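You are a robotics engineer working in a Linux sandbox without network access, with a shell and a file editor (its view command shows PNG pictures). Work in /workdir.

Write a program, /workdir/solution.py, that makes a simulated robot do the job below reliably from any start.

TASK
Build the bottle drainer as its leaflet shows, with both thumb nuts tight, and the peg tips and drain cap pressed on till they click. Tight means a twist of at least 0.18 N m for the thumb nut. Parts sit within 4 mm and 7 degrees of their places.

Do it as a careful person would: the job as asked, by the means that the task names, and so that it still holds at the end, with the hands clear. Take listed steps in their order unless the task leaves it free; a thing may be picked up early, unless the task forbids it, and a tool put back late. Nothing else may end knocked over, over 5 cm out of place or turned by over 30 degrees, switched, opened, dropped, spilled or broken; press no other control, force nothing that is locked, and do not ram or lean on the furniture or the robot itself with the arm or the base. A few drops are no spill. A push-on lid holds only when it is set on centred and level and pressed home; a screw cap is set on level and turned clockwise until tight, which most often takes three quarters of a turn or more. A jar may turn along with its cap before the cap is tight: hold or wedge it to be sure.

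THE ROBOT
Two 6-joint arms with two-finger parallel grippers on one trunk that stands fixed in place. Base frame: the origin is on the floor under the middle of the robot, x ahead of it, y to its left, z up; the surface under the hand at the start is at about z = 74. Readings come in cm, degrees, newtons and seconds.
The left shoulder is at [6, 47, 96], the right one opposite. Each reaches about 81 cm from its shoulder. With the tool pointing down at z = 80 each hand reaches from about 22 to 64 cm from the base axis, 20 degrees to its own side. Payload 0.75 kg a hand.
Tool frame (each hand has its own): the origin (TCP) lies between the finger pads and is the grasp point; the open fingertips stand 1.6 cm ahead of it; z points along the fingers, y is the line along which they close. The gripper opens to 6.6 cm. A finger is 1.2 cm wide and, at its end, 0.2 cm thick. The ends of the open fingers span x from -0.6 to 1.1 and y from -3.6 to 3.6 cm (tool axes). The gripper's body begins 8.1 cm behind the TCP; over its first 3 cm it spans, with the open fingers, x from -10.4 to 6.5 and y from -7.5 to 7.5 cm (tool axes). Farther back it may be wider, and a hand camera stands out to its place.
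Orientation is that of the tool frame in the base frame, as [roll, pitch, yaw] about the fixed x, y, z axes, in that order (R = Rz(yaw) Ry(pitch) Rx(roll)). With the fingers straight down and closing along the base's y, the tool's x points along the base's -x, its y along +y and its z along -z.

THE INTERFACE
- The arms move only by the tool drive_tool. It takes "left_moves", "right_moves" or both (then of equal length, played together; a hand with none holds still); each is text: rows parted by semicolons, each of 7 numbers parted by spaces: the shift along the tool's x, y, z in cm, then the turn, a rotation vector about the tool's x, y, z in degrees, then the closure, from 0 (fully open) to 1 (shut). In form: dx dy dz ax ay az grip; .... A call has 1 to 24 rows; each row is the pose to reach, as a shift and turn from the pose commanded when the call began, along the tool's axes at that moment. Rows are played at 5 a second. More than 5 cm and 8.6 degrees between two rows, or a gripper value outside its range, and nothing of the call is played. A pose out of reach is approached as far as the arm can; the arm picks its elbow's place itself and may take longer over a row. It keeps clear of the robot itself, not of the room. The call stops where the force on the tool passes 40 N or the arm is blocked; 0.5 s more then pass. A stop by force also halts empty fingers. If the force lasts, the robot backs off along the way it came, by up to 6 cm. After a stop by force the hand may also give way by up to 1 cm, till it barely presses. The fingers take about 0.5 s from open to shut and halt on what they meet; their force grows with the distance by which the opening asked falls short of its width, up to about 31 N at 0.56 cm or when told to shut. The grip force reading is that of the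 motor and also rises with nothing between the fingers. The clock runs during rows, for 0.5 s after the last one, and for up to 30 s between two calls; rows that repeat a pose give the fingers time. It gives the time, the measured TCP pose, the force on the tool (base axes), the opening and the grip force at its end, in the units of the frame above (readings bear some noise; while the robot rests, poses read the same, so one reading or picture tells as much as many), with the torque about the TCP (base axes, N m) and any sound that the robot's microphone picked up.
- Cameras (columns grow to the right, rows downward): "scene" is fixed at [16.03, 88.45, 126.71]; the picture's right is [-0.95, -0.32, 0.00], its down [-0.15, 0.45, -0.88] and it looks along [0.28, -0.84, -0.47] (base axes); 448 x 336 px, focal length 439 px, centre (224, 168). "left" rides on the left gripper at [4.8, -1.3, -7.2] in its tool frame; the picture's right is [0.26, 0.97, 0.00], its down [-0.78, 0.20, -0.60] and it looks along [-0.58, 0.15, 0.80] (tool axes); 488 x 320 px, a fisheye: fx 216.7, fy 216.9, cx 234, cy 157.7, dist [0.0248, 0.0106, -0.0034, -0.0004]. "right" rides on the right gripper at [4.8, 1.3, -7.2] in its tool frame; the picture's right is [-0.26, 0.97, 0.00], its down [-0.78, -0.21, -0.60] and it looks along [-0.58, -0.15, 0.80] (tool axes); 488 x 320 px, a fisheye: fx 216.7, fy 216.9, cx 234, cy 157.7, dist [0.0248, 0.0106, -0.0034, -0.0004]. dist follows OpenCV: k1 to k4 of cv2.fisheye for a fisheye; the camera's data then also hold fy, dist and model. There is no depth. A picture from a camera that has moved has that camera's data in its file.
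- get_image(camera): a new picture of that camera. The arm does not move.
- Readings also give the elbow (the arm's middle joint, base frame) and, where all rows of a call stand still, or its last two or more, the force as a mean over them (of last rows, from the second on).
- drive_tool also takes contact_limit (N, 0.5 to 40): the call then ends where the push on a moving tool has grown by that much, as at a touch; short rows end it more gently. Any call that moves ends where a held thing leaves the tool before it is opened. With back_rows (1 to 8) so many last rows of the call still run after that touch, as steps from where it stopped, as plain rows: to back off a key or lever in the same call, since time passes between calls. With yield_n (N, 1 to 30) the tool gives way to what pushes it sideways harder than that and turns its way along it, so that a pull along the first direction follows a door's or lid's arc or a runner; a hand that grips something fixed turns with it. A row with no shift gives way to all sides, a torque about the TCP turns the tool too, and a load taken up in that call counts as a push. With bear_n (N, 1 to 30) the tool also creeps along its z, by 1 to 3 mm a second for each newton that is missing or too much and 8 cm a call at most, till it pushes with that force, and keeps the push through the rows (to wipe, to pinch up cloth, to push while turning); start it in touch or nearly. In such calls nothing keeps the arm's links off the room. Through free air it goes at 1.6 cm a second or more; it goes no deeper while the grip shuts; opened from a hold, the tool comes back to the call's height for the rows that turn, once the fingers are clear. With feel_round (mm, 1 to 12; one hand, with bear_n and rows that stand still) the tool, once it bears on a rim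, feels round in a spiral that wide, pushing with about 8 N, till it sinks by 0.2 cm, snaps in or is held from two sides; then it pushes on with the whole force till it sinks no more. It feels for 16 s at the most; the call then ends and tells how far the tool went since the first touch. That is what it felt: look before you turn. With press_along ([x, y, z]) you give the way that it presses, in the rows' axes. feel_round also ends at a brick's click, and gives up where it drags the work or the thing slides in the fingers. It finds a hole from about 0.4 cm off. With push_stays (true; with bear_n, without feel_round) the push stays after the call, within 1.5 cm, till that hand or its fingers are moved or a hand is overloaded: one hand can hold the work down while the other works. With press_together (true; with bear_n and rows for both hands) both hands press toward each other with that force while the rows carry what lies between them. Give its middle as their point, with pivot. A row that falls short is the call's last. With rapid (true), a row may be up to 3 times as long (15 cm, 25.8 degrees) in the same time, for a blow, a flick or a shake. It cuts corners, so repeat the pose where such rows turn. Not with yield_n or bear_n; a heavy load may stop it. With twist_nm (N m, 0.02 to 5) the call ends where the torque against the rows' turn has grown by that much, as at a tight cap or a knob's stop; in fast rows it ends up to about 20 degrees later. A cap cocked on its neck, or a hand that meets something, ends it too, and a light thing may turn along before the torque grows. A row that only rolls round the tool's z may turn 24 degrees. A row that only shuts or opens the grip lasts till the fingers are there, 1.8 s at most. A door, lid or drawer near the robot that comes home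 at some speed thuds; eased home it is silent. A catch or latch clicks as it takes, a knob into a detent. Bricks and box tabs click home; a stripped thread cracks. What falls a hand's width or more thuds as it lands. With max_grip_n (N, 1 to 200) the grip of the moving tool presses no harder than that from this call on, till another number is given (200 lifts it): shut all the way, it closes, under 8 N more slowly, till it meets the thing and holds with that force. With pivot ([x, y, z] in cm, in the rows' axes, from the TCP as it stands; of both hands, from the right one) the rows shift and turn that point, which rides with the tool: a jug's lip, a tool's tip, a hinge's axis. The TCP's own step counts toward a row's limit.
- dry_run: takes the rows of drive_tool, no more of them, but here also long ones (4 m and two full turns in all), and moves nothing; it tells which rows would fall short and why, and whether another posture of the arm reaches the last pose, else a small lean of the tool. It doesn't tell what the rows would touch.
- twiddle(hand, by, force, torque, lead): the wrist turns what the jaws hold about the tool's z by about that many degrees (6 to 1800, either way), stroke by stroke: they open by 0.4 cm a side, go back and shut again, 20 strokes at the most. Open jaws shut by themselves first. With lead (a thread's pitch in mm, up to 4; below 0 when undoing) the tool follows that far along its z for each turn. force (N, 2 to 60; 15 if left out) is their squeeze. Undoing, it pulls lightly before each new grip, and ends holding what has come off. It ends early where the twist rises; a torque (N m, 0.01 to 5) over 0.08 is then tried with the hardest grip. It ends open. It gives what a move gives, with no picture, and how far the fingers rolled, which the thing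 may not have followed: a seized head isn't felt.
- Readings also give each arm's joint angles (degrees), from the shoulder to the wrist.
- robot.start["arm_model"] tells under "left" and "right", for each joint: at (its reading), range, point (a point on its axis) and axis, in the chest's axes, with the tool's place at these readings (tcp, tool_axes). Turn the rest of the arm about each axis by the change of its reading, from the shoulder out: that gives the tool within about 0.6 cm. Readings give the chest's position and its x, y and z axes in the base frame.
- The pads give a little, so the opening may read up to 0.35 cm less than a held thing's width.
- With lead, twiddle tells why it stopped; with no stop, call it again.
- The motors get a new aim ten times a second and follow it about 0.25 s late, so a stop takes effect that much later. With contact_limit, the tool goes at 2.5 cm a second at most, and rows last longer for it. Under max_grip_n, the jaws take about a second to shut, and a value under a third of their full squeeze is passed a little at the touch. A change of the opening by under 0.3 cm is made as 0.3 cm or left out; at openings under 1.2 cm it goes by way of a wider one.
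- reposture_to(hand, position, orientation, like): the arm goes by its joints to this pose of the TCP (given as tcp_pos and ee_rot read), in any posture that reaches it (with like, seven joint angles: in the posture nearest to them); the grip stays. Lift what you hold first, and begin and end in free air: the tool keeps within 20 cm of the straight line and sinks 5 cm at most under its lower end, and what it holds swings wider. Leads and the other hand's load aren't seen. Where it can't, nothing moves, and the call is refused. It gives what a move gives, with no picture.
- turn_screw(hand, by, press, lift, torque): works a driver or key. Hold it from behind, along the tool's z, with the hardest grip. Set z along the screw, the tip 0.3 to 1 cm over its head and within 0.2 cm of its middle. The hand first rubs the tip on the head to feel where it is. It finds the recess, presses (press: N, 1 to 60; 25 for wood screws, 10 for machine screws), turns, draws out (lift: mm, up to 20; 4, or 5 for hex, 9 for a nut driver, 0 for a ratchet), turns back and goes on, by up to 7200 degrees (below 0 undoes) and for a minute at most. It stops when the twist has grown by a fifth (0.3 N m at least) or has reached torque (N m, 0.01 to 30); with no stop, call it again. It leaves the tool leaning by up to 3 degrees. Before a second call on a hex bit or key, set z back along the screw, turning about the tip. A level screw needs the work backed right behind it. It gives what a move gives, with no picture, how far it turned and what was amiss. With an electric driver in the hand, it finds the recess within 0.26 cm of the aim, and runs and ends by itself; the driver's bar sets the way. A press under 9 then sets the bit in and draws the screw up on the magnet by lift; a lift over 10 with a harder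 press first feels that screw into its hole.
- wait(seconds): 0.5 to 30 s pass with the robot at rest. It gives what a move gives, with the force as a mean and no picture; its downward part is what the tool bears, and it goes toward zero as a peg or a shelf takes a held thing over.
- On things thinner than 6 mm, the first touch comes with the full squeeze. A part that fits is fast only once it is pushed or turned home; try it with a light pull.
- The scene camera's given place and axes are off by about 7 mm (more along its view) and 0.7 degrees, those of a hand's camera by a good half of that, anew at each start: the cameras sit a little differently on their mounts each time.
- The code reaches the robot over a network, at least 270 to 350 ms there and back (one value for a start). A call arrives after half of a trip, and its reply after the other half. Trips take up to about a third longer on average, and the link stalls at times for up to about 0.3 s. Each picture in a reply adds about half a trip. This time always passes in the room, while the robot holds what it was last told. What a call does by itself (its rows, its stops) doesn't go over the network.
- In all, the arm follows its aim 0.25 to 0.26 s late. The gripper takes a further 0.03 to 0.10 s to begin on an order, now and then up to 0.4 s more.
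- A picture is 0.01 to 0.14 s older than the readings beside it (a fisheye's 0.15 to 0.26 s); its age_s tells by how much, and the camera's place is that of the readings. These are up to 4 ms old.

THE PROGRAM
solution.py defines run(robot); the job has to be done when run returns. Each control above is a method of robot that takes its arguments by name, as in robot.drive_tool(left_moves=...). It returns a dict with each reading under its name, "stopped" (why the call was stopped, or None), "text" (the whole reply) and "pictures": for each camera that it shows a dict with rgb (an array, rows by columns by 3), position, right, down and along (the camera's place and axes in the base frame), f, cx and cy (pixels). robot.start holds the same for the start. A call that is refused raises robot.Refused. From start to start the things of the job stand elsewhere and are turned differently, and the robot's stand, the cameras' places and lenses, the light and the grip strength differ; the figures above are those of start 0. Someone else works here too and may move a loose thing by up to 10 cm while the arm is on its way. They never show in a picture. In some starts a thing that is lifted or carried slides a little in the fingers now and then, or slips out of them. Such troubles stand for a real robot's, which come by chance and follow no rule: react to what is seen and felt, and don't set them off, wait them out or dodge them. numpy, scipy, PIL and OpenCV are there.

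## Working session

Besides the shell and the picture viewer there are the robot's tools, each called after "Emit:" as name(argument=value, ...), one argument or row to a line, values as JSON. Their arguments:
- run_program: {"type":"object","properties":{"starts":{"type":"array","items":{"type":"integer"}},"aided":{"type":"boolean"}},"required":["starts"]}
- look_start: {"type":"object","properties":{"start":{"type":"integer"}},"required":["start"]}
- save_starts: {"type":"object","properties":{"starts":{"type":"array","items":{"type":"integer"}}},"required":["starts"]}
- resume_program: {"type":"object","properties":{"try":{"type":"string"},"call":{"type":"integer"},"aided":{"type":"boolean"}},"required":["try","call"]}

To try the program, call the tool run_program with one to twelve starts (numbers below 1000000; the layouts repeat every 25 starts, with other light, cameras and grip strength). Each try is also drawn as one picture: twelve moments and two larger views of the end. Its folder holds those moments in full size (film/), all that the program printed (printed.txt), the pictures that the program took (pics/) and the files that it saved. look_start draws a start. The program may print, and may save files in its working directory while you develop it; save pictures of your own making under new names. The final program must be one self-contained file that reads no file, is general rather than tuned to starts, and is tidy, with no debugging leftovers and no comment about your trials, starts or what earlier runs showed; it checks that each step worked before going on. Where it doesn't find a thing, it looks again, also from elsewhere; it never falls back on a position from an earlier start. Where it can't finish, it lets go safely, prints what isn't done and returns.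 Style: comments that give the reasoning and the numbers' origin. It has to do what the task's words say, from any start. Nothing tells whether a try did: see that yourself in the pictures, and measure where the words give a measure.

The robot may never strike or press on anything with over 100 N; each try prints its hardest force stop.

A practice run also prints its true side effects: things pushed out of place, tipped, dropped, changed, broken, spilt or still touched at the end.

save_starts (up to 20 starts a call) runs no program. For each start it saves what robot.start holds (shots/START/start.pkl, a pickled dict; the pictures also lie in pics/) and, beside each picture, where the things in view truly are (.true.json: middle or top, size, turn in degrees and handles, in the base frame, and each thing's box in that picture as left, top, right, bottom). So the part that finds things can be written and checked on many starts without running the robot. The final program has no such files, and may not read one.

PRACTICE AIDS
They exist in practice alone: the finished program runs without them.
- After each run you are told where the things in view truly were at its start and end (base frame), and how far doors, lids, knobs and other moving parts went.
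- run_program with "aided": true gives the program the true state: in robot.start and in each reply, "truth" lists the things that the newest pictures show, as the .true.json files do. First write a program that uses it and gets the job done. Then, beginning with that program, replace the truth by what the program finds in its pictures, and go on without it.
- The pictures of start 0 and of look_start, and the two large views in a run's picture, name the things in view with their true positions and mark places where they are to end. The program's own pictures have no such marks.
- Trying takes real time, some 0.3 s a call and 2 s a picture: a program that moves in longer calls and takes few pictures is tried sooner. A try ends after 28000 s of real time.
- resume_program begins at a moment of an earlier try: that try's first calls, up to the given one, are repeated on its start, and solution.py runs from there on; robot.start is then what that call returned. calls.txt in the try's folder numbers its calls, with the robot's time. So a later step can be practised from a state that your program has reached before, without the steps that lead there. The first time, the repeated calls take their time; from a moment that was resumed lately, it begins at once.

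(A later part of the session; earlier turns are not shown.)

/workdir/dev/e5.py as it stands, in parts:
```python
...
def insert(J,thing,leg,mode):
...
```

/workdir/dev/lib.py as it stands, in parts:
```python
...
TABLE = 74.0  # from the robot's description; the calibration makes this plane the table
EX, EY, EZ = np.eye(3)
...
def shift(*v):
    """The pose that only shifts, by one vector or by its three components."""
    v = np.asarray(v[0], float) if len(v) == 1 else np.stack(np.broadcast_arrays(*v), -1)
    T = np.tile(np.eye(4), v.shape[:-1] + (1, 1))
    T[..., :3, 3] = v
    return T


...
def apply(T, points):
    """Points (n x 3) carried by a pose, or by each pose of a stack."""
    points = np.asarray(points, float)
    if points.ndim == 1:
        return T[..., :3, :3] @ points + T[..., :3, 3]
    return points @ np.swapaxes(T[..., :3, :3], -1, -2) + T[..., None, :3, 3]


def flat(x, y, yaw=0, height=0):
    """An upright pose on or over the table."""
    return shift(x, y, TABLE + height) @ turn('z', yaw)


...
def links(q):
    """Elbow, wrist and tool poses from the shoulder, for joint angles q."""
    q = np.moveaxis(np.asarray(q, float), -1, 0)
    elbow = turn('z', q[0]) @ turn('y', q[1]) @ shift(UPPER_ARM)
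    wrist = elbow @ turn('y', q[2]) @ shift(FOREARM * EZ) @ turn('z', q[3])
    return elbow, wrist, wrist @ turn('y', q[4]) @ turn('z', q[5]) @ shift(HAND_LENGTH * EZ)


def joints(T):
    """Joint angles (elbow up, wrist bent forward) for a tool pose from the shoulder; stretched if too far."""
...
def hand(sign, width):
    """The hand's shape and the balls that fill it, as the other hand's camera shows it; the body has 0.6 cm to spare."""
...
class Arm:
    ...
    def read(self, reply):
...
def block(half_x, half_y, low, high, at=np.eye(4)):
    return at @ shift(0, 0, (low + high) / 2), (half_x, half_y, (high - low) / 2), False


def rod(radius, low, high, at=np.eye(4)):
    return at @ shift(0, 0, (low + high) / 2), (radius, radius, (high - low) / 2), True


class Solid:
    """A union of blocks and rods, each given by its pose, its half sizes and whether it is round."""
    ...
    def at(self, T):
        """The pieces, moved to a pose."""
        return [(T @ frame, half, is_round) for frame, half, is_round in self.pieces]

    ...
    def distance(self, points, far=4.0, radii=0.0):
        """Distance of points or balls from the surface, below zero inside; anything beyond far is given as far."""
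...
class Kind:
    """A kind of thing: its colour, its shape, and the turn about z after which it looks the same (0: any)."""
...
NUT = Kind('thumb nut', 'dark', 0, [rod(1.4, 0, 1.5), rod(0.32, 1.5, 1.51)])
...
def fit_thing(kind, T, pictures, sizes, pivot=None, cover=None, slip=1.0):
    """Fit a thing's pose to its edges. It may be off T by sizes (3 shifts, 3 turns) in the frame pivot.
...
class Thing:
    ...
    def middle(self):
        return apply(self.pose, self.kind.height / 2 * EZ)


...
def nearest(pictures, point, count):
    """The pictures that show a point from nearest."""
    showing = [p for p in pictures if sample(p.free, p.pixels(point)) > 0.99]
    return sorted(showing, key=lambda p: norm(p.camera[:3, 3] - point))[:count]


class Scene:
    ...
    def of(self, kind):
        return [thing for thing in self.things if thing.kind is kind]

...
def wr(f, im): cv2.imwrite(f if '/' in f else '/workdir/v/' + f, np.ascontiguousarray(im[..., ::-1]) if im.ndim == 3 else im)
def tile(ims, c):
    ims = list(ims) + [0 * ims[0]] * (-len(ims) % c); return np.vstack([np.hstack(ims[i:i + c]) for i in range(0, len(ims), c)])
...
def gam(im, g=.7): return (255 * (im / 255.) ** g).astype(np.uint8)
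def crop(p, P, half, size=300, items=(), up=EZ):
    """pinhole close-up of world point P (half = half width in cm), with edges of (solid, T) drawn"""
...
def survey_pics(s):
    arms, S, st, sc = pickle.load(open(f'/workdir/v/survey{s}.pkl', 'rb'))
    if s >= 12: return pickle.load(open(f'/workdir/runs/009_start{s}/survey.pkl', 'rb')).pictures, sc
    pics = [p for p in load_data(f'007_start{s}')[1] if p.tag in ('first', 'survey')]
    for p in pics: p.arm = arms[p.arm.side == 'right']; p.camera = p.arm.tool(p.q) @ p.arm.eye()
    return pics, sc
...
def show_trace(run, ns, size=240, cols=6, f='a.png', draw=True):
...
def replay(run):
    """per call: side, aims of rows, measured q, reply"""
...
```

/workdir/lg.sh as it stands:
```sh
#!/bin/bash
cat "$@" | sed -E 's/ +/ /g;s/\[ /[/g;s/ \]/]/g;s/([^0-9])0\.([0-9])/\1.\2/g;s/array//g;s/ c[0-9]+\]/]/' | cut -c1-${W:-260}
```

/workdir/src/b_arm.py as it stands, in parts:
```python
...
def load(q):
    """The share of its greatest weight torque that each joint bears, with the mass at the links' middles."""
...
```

View /workdir/start0/pics/000_scene.png

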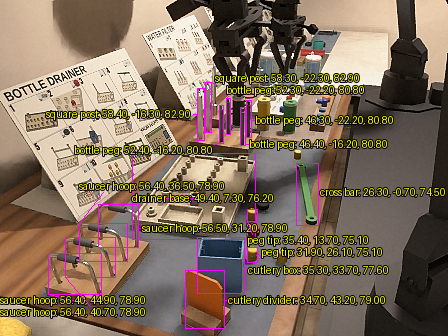

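```bash
cd /workdir && W=190 ./lg.sh runs/011_start9/out.txt | awk '/===== thumb nut R15/{f=1} f' | grep -v "nut thumb" | grep -v "true None" | tail -32; W=190 ./lg.sh runs/011_start9/out.txt | grep "nut thumb" | cut -c1-30 | tr '\n' ' '; ls runs/011_start9 runs/011_start9/film
```

```text
[285 666s] ===== thumb nut R15 1.26
[288 675s] #37 take thumb nut base [-100] share .45 off [-.06 .23 .01 0. -0. 0.]
[291 681s] gripped 2.64 [-.04 -.08 -.09 .25 -.2 -.15]
[297 696s] #38 sight thumb nut base [77, 73] share .33 unsure .055 off [-.27 .01 -.19 -.13 -5.99 .06] foot [.2 .39 .27]
[299 701s] over [0. -.1 1.17] F [8. 7. 7.]
[300 703s] in [.17 -.14 .83] F [6. 6. 8.]
[301 704s] push [.11 -.04 .81] F [-11. -7. 4.]
[302 710s] range -108.00 60.00
[303 716s] stroke 0 108 108 [-.06 -.17 .81] [-19.6 -18.6 -5.5] [.28, -.22, .1] 2.64
[310 738s] stroke 1 167 276 [0. .04 .53] [-20.4 -18.2 -5.2] [.27, -.14, .1] 2.65
[317 757s] stroke 2 167 443 [-.03 -.06 .33] [-20.5 -19.5 -.3] [.18, -.02, .15] 2.57
[324 775s] stroke 3 168 611 [-.09 -.06 .17] [-21.2 -19.8 .5] [.15, -.08, .11] 2.62
[331 793s] stroke 4 167 778 [-.01 -.07 .46] [-19.2 -17. .2] [-.06, -.22, .09] 2.64
[338 812s] stroke 5 167 945 [-.06 -.06 .26] [-21.1 -17.7 0.] [.2, .0, .12] 2.57
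[345 830s] stroke 6 167 1113 [-.08 -.07 -.03] [-21. -18.3 .6] [.13, -.12, .1] 2.65
[352 847s] ! ['stopped in row 6 (right hand): the torque grew by the amount asked (reset)']
[352 847s] stroke 7 115 1228 [-.06 .02 -.24] [8.8 8. 3.9] [-.35, .29, -.12] 2.60
[359 863s] stroke 8 168 1396 [.08 -.43 1.61] [-18.8 -18.8 -4.] [.22, -.15, .08] .00
[366 881s] stroke 9 168 1563 [.16 -.04 3.09] [-19.8 -19.7 -6.] [.25, -.22, .07] .00
[373 899s] stroke 10 168 1731 [.08 -.06 4.54] [-3.2 -4.6 .9] [-.01, .18, .01] .00
[380 916s] stroke 11 168 1899 [-.18 .11 5.65] [5.4 4.2 2.9] [-.17, .22, -.03] .00
[387 934s] stroke 12 168 2066 [-.53 .19 6.65] [7.3 4.7 5.] [-.03, .12, .03] .00
[394 951s] stroke 13 167 2234 [-1.01 .32 7.56] [-19. -17.1 -8.7] [.25, -.17, .12] .00
[401 971s] stroke 14 168 2402 [-1.27 .4 8.34] [-15.4 -13.8 -6.2] [.26, -.16, .12] .00
[408 989s] stroke 15 168 2570 [-1.57 .52 8.81] [-15.5 -15.3 -7.9] [.28, -.24, .1] .00
[415 1008s] stroke 16 167 2737 [-1.74 .59 9.36] [-9.9 -9.4 -4.4] [.23, -.29, .12] .00
[422 1025s] stroke 17 167 2904 [-1.97 .62 9.75] [-12. -11.6 -4.7] [.2, -.07, .08] .00
[429 1042s] stroke 18 168 3072 [-2.1 .71 9.75] [7.3 6.7 6.8] [-.05, .2, -.02] .00
[436 1060s] stroke 19 167 3239 [-2.12 .68 10.17] [-15.9 -14. -6.7] [.23, -.25, .09] .00
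[443 1078s] stroke 20 168 3407 [-2.17 .7 10.47] [5.7 3.8 5.2] [.12, -.03, .05] .00
[450 1097s] stroke 21 167 3574 [-2.29 .79 10.2] [9.9 8.5 6.] [-.05, .21, -.02] .00
[129 285s] #14 nut thumb nut b [136 302s] #15 nut thumb nut b [143 320s] #16 nut thumb nut b [150 337s] #17 nut thumb nut b [157 354s] #18 nut thumb nut b [164 372s] #19 nut thumb nut b [171 389s] #20 nut thumb nut b [178 407s] #21 nut thumb nut b [185 424s] #22 nut thumb nut b [192 442s] #23 nut thumb nut b [199 459s] #24 nut thumb nut b [206 476s] #25 nut thumb nut b [213 494s] #26 nut thumb nut b [220 511s] #27 nut thumb nut b [227 529s] #28 nut thumb nut b [234 546s] #29 nut thumb nut b [241 564s] #30 nut thumb nut b [248 581s] #31 nut thumb nut b [255 599s] #32 nut thumb nut b [262 617s] #33 nut thumb nut b [269 634s] #34 nut thumb nut b [276 652s] #35 nut thumb nut b [305 718s] #39 nut thumb nut b [312 739s] #40 nut thumb nut b [319 758s] #41 nut thumb nut b [326 777s] #42 nut thumb nut b [333 794s] #43 nut thumb nut b [340 813s] #44 nut thumb nut b [347 832s] #45 nut thumb nut b [354 848s] #46 nut thumb nut b [361 865s] #47 nut thumb nut b [368 882s] #48 nut thumb nut b [375 901s] #49 nut thumb nut b [382 918s] #50 nut thumb nut b [389 935s] #51 nut thumb nut b [396 952s] #52 nut thumb nut b [403 972s] #53 nut thumb nut b [410 991s] #54 nut thumb nut b [417 1009s] #55 nut thumb nut  [424 1027s] #56 nut thumb nut  [431 1044s] #57 nut thumb nut  [438 1062s] #58 nut thumb nut  [445 1080s] #59 nut thumb nut  [452 1098s] #60 nut thumb nut  runs/011_start9:
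calls.txt
film
film.png
out.txt
pics
printed.txt
solution.py
spy.pkl
tr

runs/011_start9/film:
00_0s.png
01_46s.png
02_84s.png
03_123s.png
04_182s.png
05_252s.png
06_355s.png
07_500s.png
08_696s.png
09_819s.png
10_958s.png
11_1114s.png
```

```bash
cd /workdir && python -c "
import sys; sys.path.insert(0,'dev')
from lib import *
show_trace('011_start9',[13,14,15,16,17,19,23,27,28,38,39,40,41,42,43,44,45,46,47],size=220,cols=7,draw=False)
"
```

```text
(no output)
```

View /workdir/v/a.png

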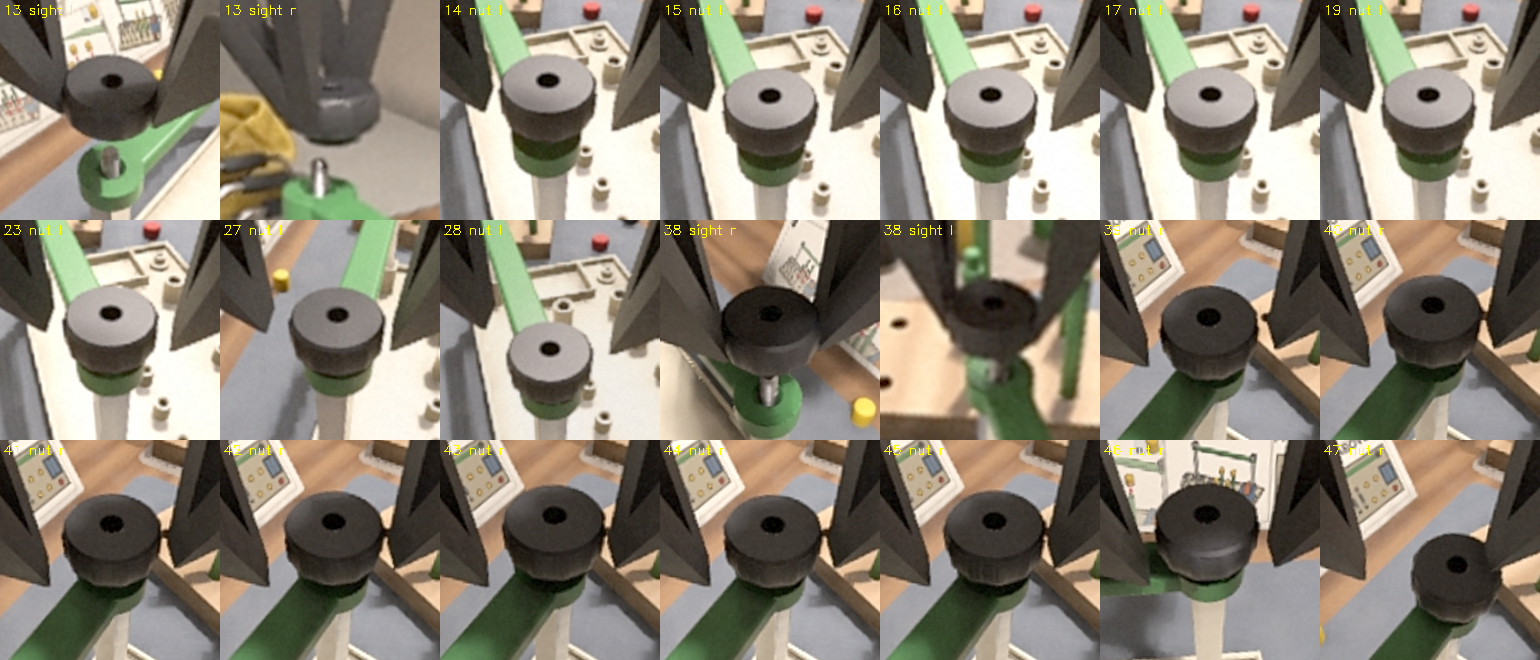

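```bash
cd /workdir && python -c "
import pickle
f=open('runs/011_start9/spy.pkl','rb')
while True:
    try: n,name,kw,o=pickle.load(f)
    except EOFError: break
    t=o.get('truth')
    if t and n>110:
        c=[x for x in t if 'nut' in x['name']]
        if n in (129,461): print(n,[x['name'] for x in t])
        if c: print(n,name,[(x['centre'],x['yaw'],x['tilt'],x['foot_top_z']) for x in c])
"; cat runs/011_start9/printed.txt | tail -5; sed -n '216,228p' runs/011_start9/calls.txt | cut -c1-250
```

```text
129 ['drainer base', 'saucer hoop', 'bottle peg', 'saucer hoop', 'bottle peg', 'saucer hoop', 'bottle peg', 'saucer hoop', 'bottle peg', 'square post', 'square post', 'cross bar', 'cutlery box', 'cutlery divider', 'peg tip', 'peg tip']
461 ['drainer base', 'saucer hoop', 'bottle peg', 'saucer hoop', 'bottle peg', 'saucer hoop', 'bottle peg', 'saucer hoop', 'bottle peg', 'square post', 'square post', 'cross bar', 'cutlery box', 'cutlery divider', 'peg tip', 'peg tip']
T 1523 cpu 11
216 502.2 s drive_tool
217 506.1 s drive_tool
218 509.7 s drive_tool
219 511.0 s drive_tool
220 511.4 s get_image
221 515.8 s drive_tool
222 518.4 s drive_tool
223 519.9 s drive_tool
224 523.7 s drive_tool
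225 527.4 s drive_tool
226 528.8 s drive_tool
227 529.1 s get_image
228 534.6 s drive_tool
```

View /workdir/runs/011_start9/film.png

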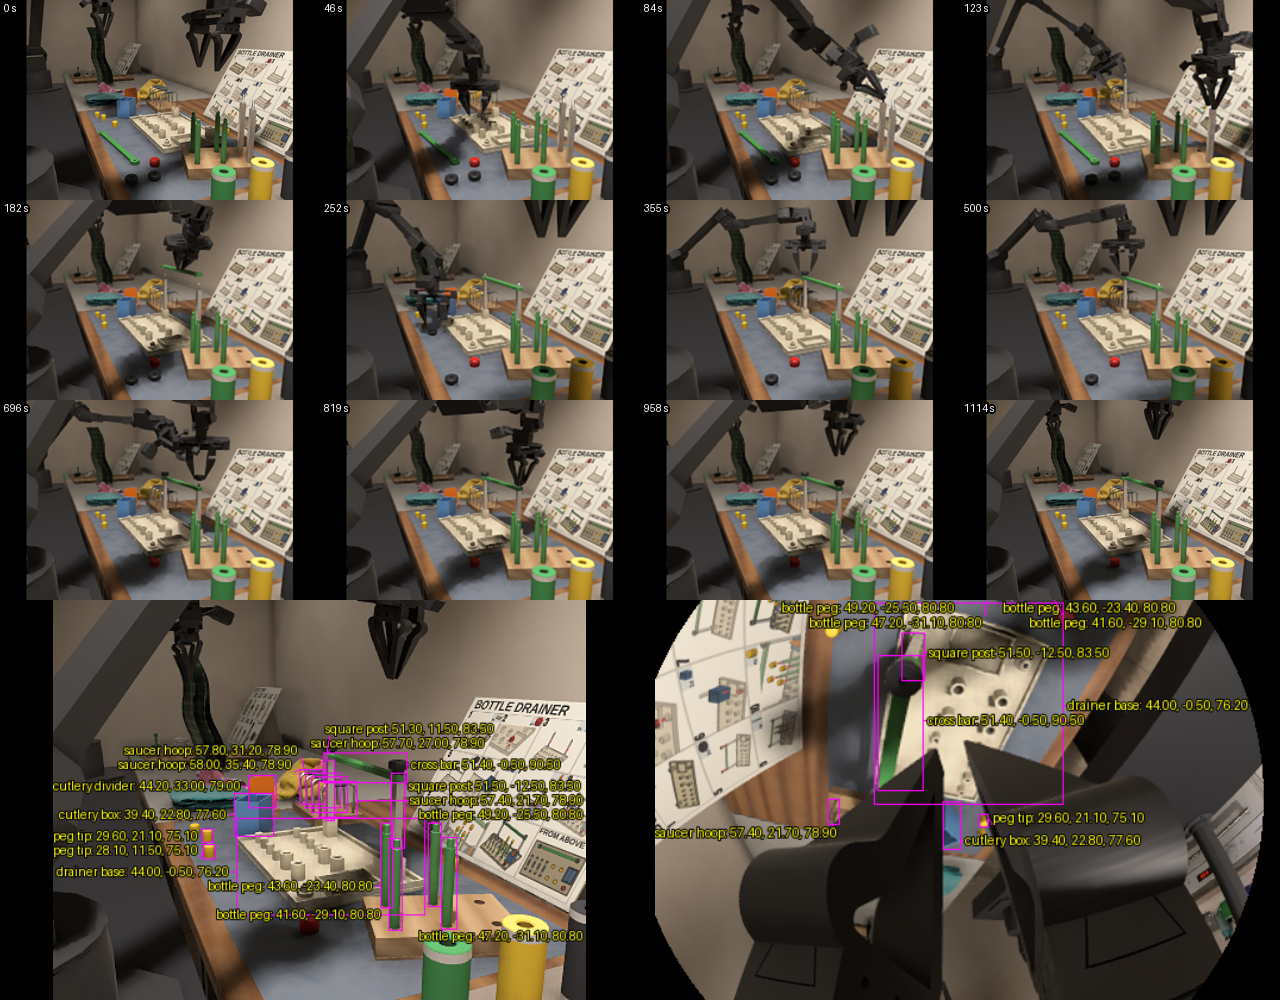

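```bash
cd /workdir && cat > t12.py <<'E'
import sys; sys.path.insert(0,'dev')
from lib import *
END=Kind('end','green',0,[rod(1.1,0,1)])
ims=[]
for n in list(range(14,30))+list(range(39,49)):
    tag,kind,pics,T=pickle.load(open(f'runs/011_start9/tr/{n}.pkl','rb'))
    p=pics[0]
    if n in (14,39): xy=T[:2,3]
    N,s,_=fit_thing(NUT,flat(*xy,0,17.3),pics,(.2,.2,.3,0,0,0),slip=.1)
    E,s2,_=fit_thing(END,flat(*N[:2,3],0,N[2,3]-TABLE-1.3),pics,(.01,.01,.3,0,0,0),cover=Solid(NUT.solid.at(N)),slip=.1)
    print(n,'%.2f'%p.share,N[:3,3]-(0,0,TABLE),'%.2f %.2f gap %.2f'%(s,s2,N[2,3]-E[2,3]-1))
    if n in (14,15,16,18,26,27,29,39,40,41,45,46): ims.append(crop(p,N[:3,3],2.2,250,[(NUT.solid,N)]))
wr('a.png',tile(ims,6))
E
python t12.py
```

```text
14 0.51 [51.03 11.84 17.26] 0.14 0.19 gap 0.29
15 0.52 [50.93 11.71 17.9 ] 0.34 0.18 gap 0.20
16 0.52 [50.96 11.76 17.91] 0.36 0.19 gap 0.12
17 0.53 [50.94 11.77 17.88] 0.32 0.26 gap 0.05
18 0.52 [50.98 11.75 17.87] 0.39 0.25 gap 0.01
19 0.55 [50.99 11.78 17.81] 0.34 0.15 gap 0.93
20 0.53 [50.99 11.84 17.83] 0.42 0.04 gap 0.26
21 0.53 [51.01 11.82 17.79] 0.38 0.22 gap 0.84
22 0.55 [51.   11.86 17.77] 0.38 0.11 gap 0.75
23 0.52 [51.01 11.86 17.7 ] 0.37 0.15 gap 0.71
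24 0.51 [50.99 11.85 17.65] 0.30 0.16 gap 0.70
25 0.52 [51.01 11.84 17.61] 0.38 0.15 gap 0.76
26 0.55 [51.04 11.87 17.6 ] 0.38 0.16 gap 0.62
27 0.58 [51.07 11.46 16.69] 0.38 0.28 gap 0.42
28 0.58 [51.01 11.87 17.59] 0.35 0.18 gap 0.56
29 0.62 [51.   11.83 17.45] 0.37 0.13 gap 0.44
39 0.67 [ 51.46 -12.38  17.08] 0.59 0.16 gap 0.10
40 0.67 [ 51.46 -12.63  17.09] 0.50 0.23 gap 0.36
41 0.65 [ 51.43 -12.5   17.09] 0.48 0.23 gap 0.16
42 0.65 [ 51.48 -12.6   16.97] 0.53 0.19 gap 0.22
43 0.64 [ 51.31 -12.39  17.19] 0.43 0.22 gap 0.85
44 0.66 [ 51.47 -12.56  16.89] 0.53 0.21 gap 0.08
45 0.65 [ 51.44 -12.59  16.88] 0.51 0.22 gap 0.16
46 0.69 [ 51.64 -12.06  16.86] 0.39 0.35 gap 0.73
47 0.57 [ 50.93 -12.35  17.02] 0.49 0.21 gap 0.72
48 0.68 [ 51.47 -12.41  16.81] 0.65 0.14 gap 0.30
```

View /workdir/v/a.png

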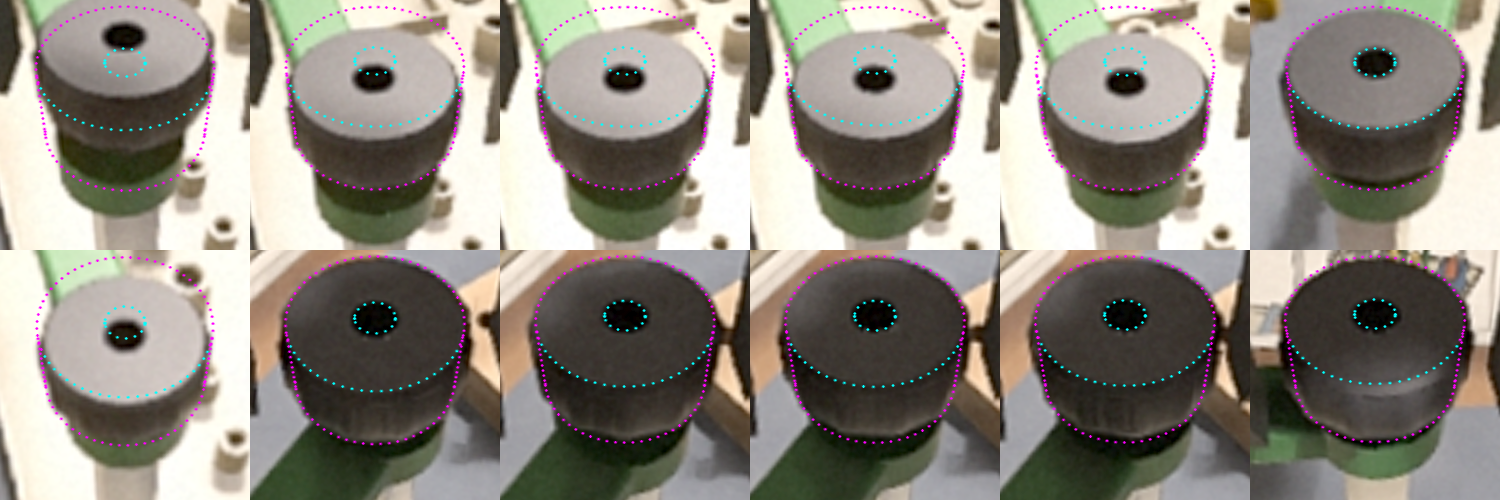

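```bash
cd /workdir && cat dev/e3.py t3.py; python -c "
import sys; sys.path.insert(0,'dev')
from lib import *
r=replay('011_start13')[-1]; print(r[2]); print(r[4]['left_tcp_pos'],r[4]['left_ee_rot'],r[4]['right_tcp_pos'],r[4]['right_joint angles'])
for n,side,aims,q,o in replay('011_start9'):
    if n in list(range(127,226,7))[1:]+[127,218,217]+list(range(310,360,7)) or n in range(219,224):
        T=links(q)[2]; print(n,q,aims[-1]-q,'t6 %.2f'%(T[:3,2]@o[side+'_wrist_torque']))
"; grep -h "meet" runs/*/out.txt runs/*/printed.txt | cut -c1-200 | head
```

```text
def run(robot):
    robot,start=begin(robot); t0=time.time(); rig=Rig(robot)
    try:
        rig.survey(); sc=rig.scene
        say([int(100*p.share) for p in rig.pictures]); say([int(getattr(p,'left',-1)) for p in rig.pictures])
        print(len(sc.things),min(t.share for t in sc.things[1:]))
        if start==12:
            a=rig.arms[0]
            for j6 in (0,60,90,110,125,140,155,168,-90,-125,-140,-155):
                q0=np.array([-20,5,75,0,60,j6]); a.reposture(q0); qs=q0+np.arange(24)[:,None]*np.array([0,0,0,0,3,0])
                o=robot._r.dry_run(left_moves='; '.join(' '.join('%.3f'%x for x in [*r,0]) for r in six(inv(links(a.aim)[2])@links(qs)[2]))); say(j6,'j5=57+3*row',o['text'][:300])
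    finally:
        keep(rig,'survey.pkl'); print('T %.0f cpu %.0f'%(time.time()-t0,time.process_time()))
import sys; sys.path.insert(0,'dev')
from lib import *
for s in range(int(sys.argv[1]),24,2):
    arms,S,st,sc=pickle.load(open(f'v/survey{s}.pkl','rb')); t0=time.process_time()
    P=Planner.__new__(Planner); P.arms=arms; P.scene=sc
    for a in arms: a.goal=a.q; a.held=a.grasp=None
    def d(legs): return '+'.join('%s%.0f'%(a.side[0].upper(),between((T@G)[:3,2],-EZ)) +('s' if w==.6 else '') for a,G,w,_,T in legs)
    out=['%d: %s'%(s,sc.base.pose[:2,3].round())]
    def drag():
        goal,met,space=P.base_goal(); out.append('>%s'%goal[:2,3].round())
        for t in met:
            c,legs=min((P.route(t,T,2) for T in P.free_spots(t,t.pose[:3,3],3,space)),key=lambda r:r[0],default=(999,0)); out.append('m'+t.kind.name[-3]+('' if c<99 else 'FAIL'))
            if c<99: t.pose=legs[-1].end
        sc.move_base(goal); return goal
    for kind in list(HANDLING)[1:]:
        if kind in (CAP,NUT): goal=drag()
        h=HANDLING[kind]; out.append('|'+kind.name.split()[-1][:3]); places=h.places
        src=np.mean([t.pose[1,3] for t in sc.of(kind)]); sh=arms[int(src<0)].shoulder
        for pl in sorted(places,key=lambda p:-norm((goal@p)[:3,3]-sh)):
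            (c,legs),t=min(((P.route(t,goal@pl,h.entry+1),t) for t in sc.of(kind) if t.place is None),key=lambda r:r[0][0])
            out.append(d(legs) if c<99 else 'FAIL'); t.place=pl; t.pose=goal@pl
    print(*out,'%.0fs'%(time.process_time()-t0))
[[ -71.56   25.7   101.07   11.64   51.21 -107.31]
 [ -71.09   28.52  101.41   11.77   50.21 -107.33]
 [ -70.9    29.19  101.72   11.91   49.22 -107.35]
 [ -70.71   29.89  102.01   12.05   48.24 -107.37]
 [ -70.52   30.59  102.27   12.2    47.26 -107.4 ]]
[22.91, 7.71, 79.41] [-178.2, 8.8, -151.6] [32.91, -49.38, 106.12] [-8.2, -16.6, 0.0, 107.3, 4.2, 89.8, -7.0]
127 [-31.87  48.64  37.27 -18.19  91.79  84.2 ] [ 0.15  0.19 -1.81 -0.18  0.73  0.53] t6 -0.11
134 [-31.85  48.41  36.94 -18.37  92.05  84.12] [ 0.14  0.4  -1.51  0.    0.54  0.6 ] t6 -0.13
141 [-31.77  49.31  35.51 -18.02  92.97  84.24] [ 0.07 -0.33 -1.23 -0.36  0.55  0.27] t6 -0.03
148 [-31.75  49.41  35.7  -18.13  92.82  84.44] [ 0.04 -0.5  -0.95 -0.24  0.31  0.17] t6 -0.00
155 [-31.77  49.17  35.93 -18.22  92.71  84.41] [ 0.06 -0.35 -0.64 -0.14 -0.03  0.31] t6 -0.06
162 [-31.7   48.4   36.85 -18.37  92.11  84.32] [-0.01  0.45 -1.86  0.01  0.84  0.35] t6 -0.07
169 [-31.73  49.11  35.85 -18.12  92.87  84.42] [ 0.01 -0.14 -1.65 -0.24  0.73  0.11] t6 -0.07
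176 [-31.78  49.57  35.25 -17.95  93.21  84.34] [ 0.06 -0.71 -0.46 -0.41 -0.08  0.31] t6 -0.02
183 [-31.71  49.03  36.62 -18.21  92.15  84.45] [-0.01 -0.21 -1.46 -0.14  0.66  0.28] t6 -0.08
190 [-31.78  49.28  36.38 -18.02  92.23  84.68] [ 0.06 -0.52 -0.8  -0.32  0.22  0.13] t6 -0.03
197 [-31.77  49.47  36.01 -18.22  92.46  84.25] [ 0.05 -0.77 -0.08 -0.11 -0.3   0.63] t6 -0.05
204 [-31.95  48.67  37.   -18.08  91.94  84.14] [ 0.22  0.04 -1.09 -0.24  0.25  0.73] t6 -0.11
211 [-31.75  49.2   36.24 -18.02  92.49  84.46] [ 0.02 -0.4  -1.03 -0.31  0.28  0.28] t6 0.01
217 [-36.6   35.99  60.66  -4.34  68.64  -4.05] [ 0.08 -2.49 -0.26 -0.3  -0.16  0.95] t6 -0.11
218 [-32.43  41.2   51.38 -16.07  78.54  52.92] [  0.7    7.55 -15.82  -2.26  13.94  31.88] t6 -0.02
219 [-32.4   41.14  51.69 -16.11  78.01  52.94] [  0.86   7.6  -17.76  -3.03  15.28  31.86] t6 -0.05
221 [-41.33  45.65  39.87   8.51  89.45 -84.9 ] [  1.11  -8.46  15.14  -3.15 -14.49  33.49] t6 0.05
222 [-41.5   48.24  35.46   9.03  92.76 -91.19] [  0.95  -9.9   17.79  -2.69 -16.02  33.11] t6 0.02
223 [-41.51  48.31  35.37   8.94  92.8  -91.31] [  0.96  -9.96  17.88  -2.59 -16.06  33.23] t6 -0.01
225 [-31.86  46.59  38.8  -18.14  90.51  84.7 ] [ -0.49   7.57 -14.73   0.58  13.76  31.22] t6 -0.05
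310 [ 41.6   50.58  34.29 -11.1   93.91  87.35] [ 0.11 -0.54 -1.07 -0.18  0.41  0.62] t6 -0.04
317 [ 41.56  50.25  35.32 -11.28  93.1   87.43] [ 0.14 -0.39 -1.24  0.02  0.54  0.65] t6 -0.12
324 [ 41.46  49.87  36.32 -11.07  92.42  87.66] [ 0.24 -0.07 -1.73 -0.19  0.77  0.5 ] t6 -0.08
331 [ 41.58  49.58  36.35 -11.36  92.27  87.61] [ 0.11  0.17 -1.35  0.1   0.57  0.6 ] t6 -0.07
338 [ 41.51  50.37  35.2  -11.19  93.24  87.58] [ 0.19 -0.54 -0.92 -0.08  0.24  0.54] t6 -0.09
345 [ 41.46  50.19  36.1  -11.08  92.51  87.58] [ 0.24 -0.41 -1.35 -0.18  0.56  0.61] t6 -0.06
352 [40.12 41.31 52.95 -7.39 77.53 35.03] [  1.58   8.4  -17.56  -3.87  14.97  53.26] t6 0.05
359 [ 41.3   48.32  36.55 -11.41  91.75  87.61] [ -0.62   6.63 -12.48   2.13  13.06  51.74] t6 -0.02
drive left t 205.7 real 1.6 cmd [22.76 11.79 81.  ] at [22.78 11.94 82.21] [179.9, -0.3, 115.3] F [2.0, -1.8, 5.4] w 6.61 0.0 None ["left hand out of reach, approached as far as the arm can: row 4 (ro
drive left t 211.1 real 1.8 cmd [21.71 14.   80.02] at [21.7  14.06 84.46] [179.9, 24.6, 115.4] F [1.4, -1.7, 5.9] w 6.61 0.0 None ["left hand out of reach, approached as far as the arm can: row 4 (ro
drive right t 428.0 real 1.9 cmd [ 24.27 -11.49  80.02] at [ 24.18 -11.69  81.26] [-179.9, 24.7, -117.2] F [0.4, 2.2, 4.7] w 6.59 0.1 None ["right hand out of reach, approached as far as the arm can: 
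drive right t 414.5 real 1.5 cmd [23.33 -7.3  80.02] at [23.24 -7.33 82.63] [179.9, 25.0, -113.7] F [2.4, 0.8, 7.3] w 6.57 0.0 None ["right hand out of reach, approached as far as the arm can: row 4 (
drive right t 421.1 real 1.5 cmd [23.15 -5.56 81.75] at [23.28 -5.51 82.66] [162.6, -9.7, 128.1] F [3.4, 1.2, 7.3] w 6.57 0.1 None ["right hand out of reach, approached as far as the arm can: row 4 (r
drive left t 193.1 real 1.5 cmd [22.57 42.22 84.84] at [22.6  42.28 87.32] [179.9, 25.2, 163.8] F [-4.0, 2.9, 9.0] w 6.6 0.1 None ["left hand out of reach, approached as far as the arm can: row 3 (row
drive left t 211.7 real 1.2 cmd [21.85 36.05 80.02] at [21.91 36.1  85.93] [179.8, 24.9, 145.4] F [-0.2, 1.0, 7.4] w 6.6 0.0 None ["left hand out of reach, approached as far as the arm can: row 3 (row
drive left t 218.0 real 1.5 cmd [23.59 35.9  81.75] at [23.8  35.85 82.4 ] [162.2, -10.0, 27.0] F [0.7, -0.8, 7.4] w 6.6 0.0 None ["left hand out of reach, approached as far as the arm can: row 4 (row
drive right t 401.3 real 1.3 cmd [24.41  6.85 80.02] at [24.34  6.77 80.59] [-179.9, 24.3, -108.9] F [0.6, 3.1, 3.4] w 6.6 0.2 None ["right hand out of reach, approached as far as the arm can: row 4 (
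drive left t 193.7 real 1.1 cmd [24.18 40.36 84.84] at [24.16 40.39 85.75] [179.9, 24.8, 159.9] F [1.4, 0.0, 5.5] w 6.6 0.1 None ["left hand out of reach, approached as far as the arm can: row 3 (row 
```

```bash
cd /workdir && cat > t13.py <<'E'
import sys,re,glob; sys.path.insert(0,'dev')
from lib import *
L=[l for f in glob.glob('runs/*/printed.txt')+glob.glob('runs/*/out.txt') for l in open(f) if 'meet' in l and l.startswith('drive')]
L.append("drive left at [22.91 7.71 79.41] [-178.2, 8.8, -151.6] meet the robot's body;")
for l in L:
    side=l.split()[1]; m=re.search(r'at \[(.*?)\] \[(.*?)\]',l); p=np.array(m[1].split(),float); r=eval(m[2]); s=1 if side=='left' else -1
    T=shift(p); T[:3,:3]=Rotation.from_euler('xyz',r,degrees=True).as_matrix()
    B=hand(s,6.6)[1]; W=apply(T,B[:,:3]); k=np.argmin(W[:,0]-B[:,3]); q=joints(shift(-6,-47*s,-96)@T)
    print(side[0],p,q.round()[2:],'minx %.1f z %.1f'%(W[k,0]-B[k,3],W[k,2]),'cam',apply(T,np.array([6.9,-1.3*s,-8.])).round(1),re.search('meet (.*?);',l)[1],[round(Solid([block(x,60,0,z)]).distance(W,9.,B[:,3]).min(),1) for x,z in ((15,92),(22,76),(20,78))])
E
python t13.py | cut -c1-200; grep -h "j5=" runs/009_start12/out.txt | cut -c1-300
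```

```text
l [24.86  8.64 80.74] [122.  -0.  14.   0.] minx 14.9 z 89.0 cam [19.5 16.7 85.2] the robot's body [np.float64(-0.1), np.float64(2.9), np.float64(1.8)]
l [22.6  42.28 87.32] [167.  -0.  31.   1.] minx 10.4 z 105.4 cam [13.  43.7 91.6] the robot's body [np.float64(-0.9), np.float64(9.0), np.float64(7.7)]
l [21.91 36.1  85.93] [165.   1.  22.  -1.] minx 10.9 z 104.1 cam [13.2 40.5 90.3] the robot's body [np.float64(-2.2), np.float64(8.1), np.float64(6.1)]
l [23.8  35.85 82.4 ] [163.  -6.  12. 130.] minx 8.4 z 91.9 cam [27.1 41.6 90.7] the robot's body [np.float64(-2.8), np.float64(3.6), np.float64(2.7)]
r [24.34  6.77 80.59] [84. -0. 32.  0.] minx 14.6 z 88.9 cam [20.  -1.9 85. ] the robot's body [np.float64(-0.4), np.float64(2.8), np.float64(1.1)]
l [22.78 11.94 82.21] [110.   0.  49.   0.] minx 14.5 z 91.6 cam [18.7 17.6 90.2] the robot's body [np.float64(-0.5), np.float64(4.5), np.float64(2.5)]
l [21.7  14.06 84.46] [134.   0.  16.  -0.] minx 11.8 z 92.7 cam [16.4 22.2 88.9] the robot's body [np.float64(-1.3), np.float64(6.6), np.float64(4.6)]
r [23.24 -7.33 82.63] [120.   0.  17.   0.] minx 13.4 z 90.9 cam [ 18.2 -15.6  87. ] the robot's body [np.float64(-1.6), np.float64(4.8), np.float64(2.8)]
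r [23.28 -5.51 82.66] [112.  -1.  27. 122.] minx 14.4 z 89.7 cam [19.  -1.9 91.7] the robot's body [np.float64(-0.6), np.float64(3.9), np.float64(2.1)]
r [ 24.18 -11.69  81.26] [128.  -1.  12.   1.] minx 14.2 z 89.5 cam [ 18.6 -19.6  85.6] the robot's body [np.float64(-0.8), np.float64(3.4), np.float64(1.7)]
l [24.16 40.39 85.75] [166.   0.  21.  -0.] minx 12.3 z 103.9 cam [14.7 42.5 90.1] the robot's body [np.float64(-0.7), np.float64(8.0), np.float64(6.6)]
l [22.55 24.48 83.22] [152.  -0.   9.   1.] minx 12.5 z 91.5 cam [15.8 31.5 87.6] the robot's body [np.float64(-2.5), np.float64(5.4), np.float64(3.4)]
r [24.87 -5.69 80.61] [115.   1.  17.  -1.] minx 15.0 z 88.9 cam [ 19.7 -13.9  85. ] the robot's body [np.float64(0.0), np.float64(2.8), np.float64(1.7)]
l [22.91  7.71 79.41] [ 102.   12.   49. -107.] minx 15.8 z 88.4 cam [16.3  3.  86.3] the robot's body [np.float64(0.8), np.float64(1.5), np.float64(0.6)]
```

```bash
cd /workdir && cat > t13.py <<'E'
import sys,re,glob,json; sys.path.insert(0,'dev')
from lib import *
for f in glob.glob('shots/*/pics/*true.json')+glob.glob('shots/*/*true.json'):
    s=open(f).read()
    if 'nut' in s:
        i=s.index('nut'); print(f,' '.join(s[i:i+500].split())); break
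im=cv2.imread('runs/011_start9/film.png')[...,::-1]; ims=[gam(cv2.resize(im[748:798,372:422],(300,300),interpolation=cv2.INTER_CUBIC))]
for n in (13,38,36):
    tag,kind,pics,T=pickle.load(open(f'runs/011_start9/tr/{n}.pkl','rb'))
    for p in pics[n!=13:]: ims.append(crop(p,T[:3,3]+.3*EZ,2.4,300))
print(cv2.imread('runs/011_start9/film/11_1114s.png').shape)
wr('a.png',tile(ims,5))
E
python t13.py
```

```text
(400, 640, 3)
```

View /workdir/v/a.png

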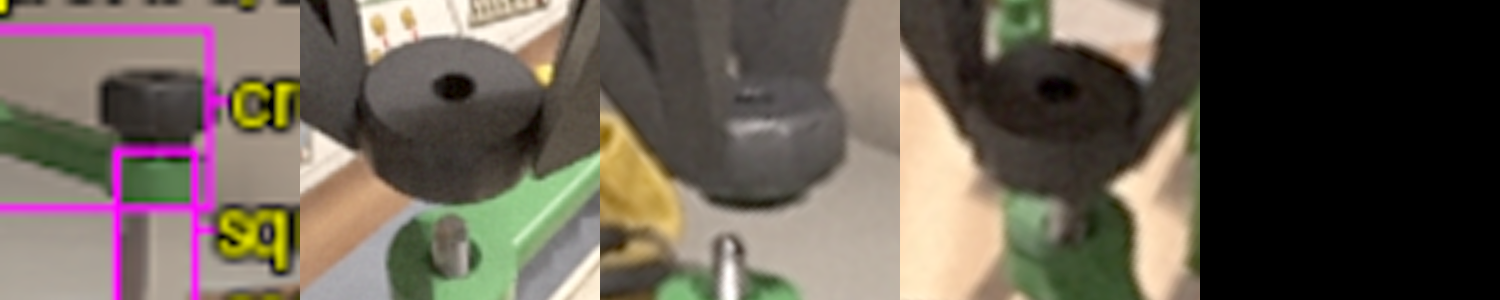

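```bash
cd /workdir && cat > t13.py <<'E'
import sys,re,glob,json; sys.path.insert(0,'dev')
from lib import *
los=(0,.15,.3,.45); his=(1.3,1.4,1.5,1.6,1.7); R=np.zeros((len(los),len(his))); ims=[]
for s in (12,14,15,17,19,21):
    pics,sc=survey_pics(s)
    for t in sc.of(NUT):
        P=nearest(pics,t.middle(),8)
        for i,lo in enumerate(los):
            for j,hi in enumerate(his):
                K=Kind('n','dark',0,[rod(1.4,lo,hi),rod(.32,hi,hi+.01)]); R[i,j]+=fit_thing(K,t.pose,P,(.15,.15,.01,0,0,0),slip=.4)[1]/12
    ims.append(crop(P[0],t.middle(),2.5,250,[(NUT.solid,t.pose)]))
print((R*100).round(1))
for n in (11,12,37):
    tag,kind,pics,T=pickle.load(open(f'runs/011_start9/tr/{n}.pkl','rb')); ims.append(crop(pics[0],T[:3,3]+.7*EZ,2.4,250,[(NUT.solid,T)]))
for n in (13,38):
    tag,kind,pics,T=pickle.load(open(f'runs/011_start9/tr/{n}.pkl','rb'))
    for p in pics[:1+(n==13)]: ims.append(crop(p,T[:3,3]+.7*EZ,2.4,250,[(NUT.solid,T)]))
wr('a.png',tile(ims,6))
E
python t13.py
```

```text
[[57.  56.2 54.9 52.8 50.5]
 [60.  59.4 58.  55.8 52.8]
 [63.1 62.8 61.  58.7 56. ]
 [63.6 64.3 63.4 61.3 58.4]]
```

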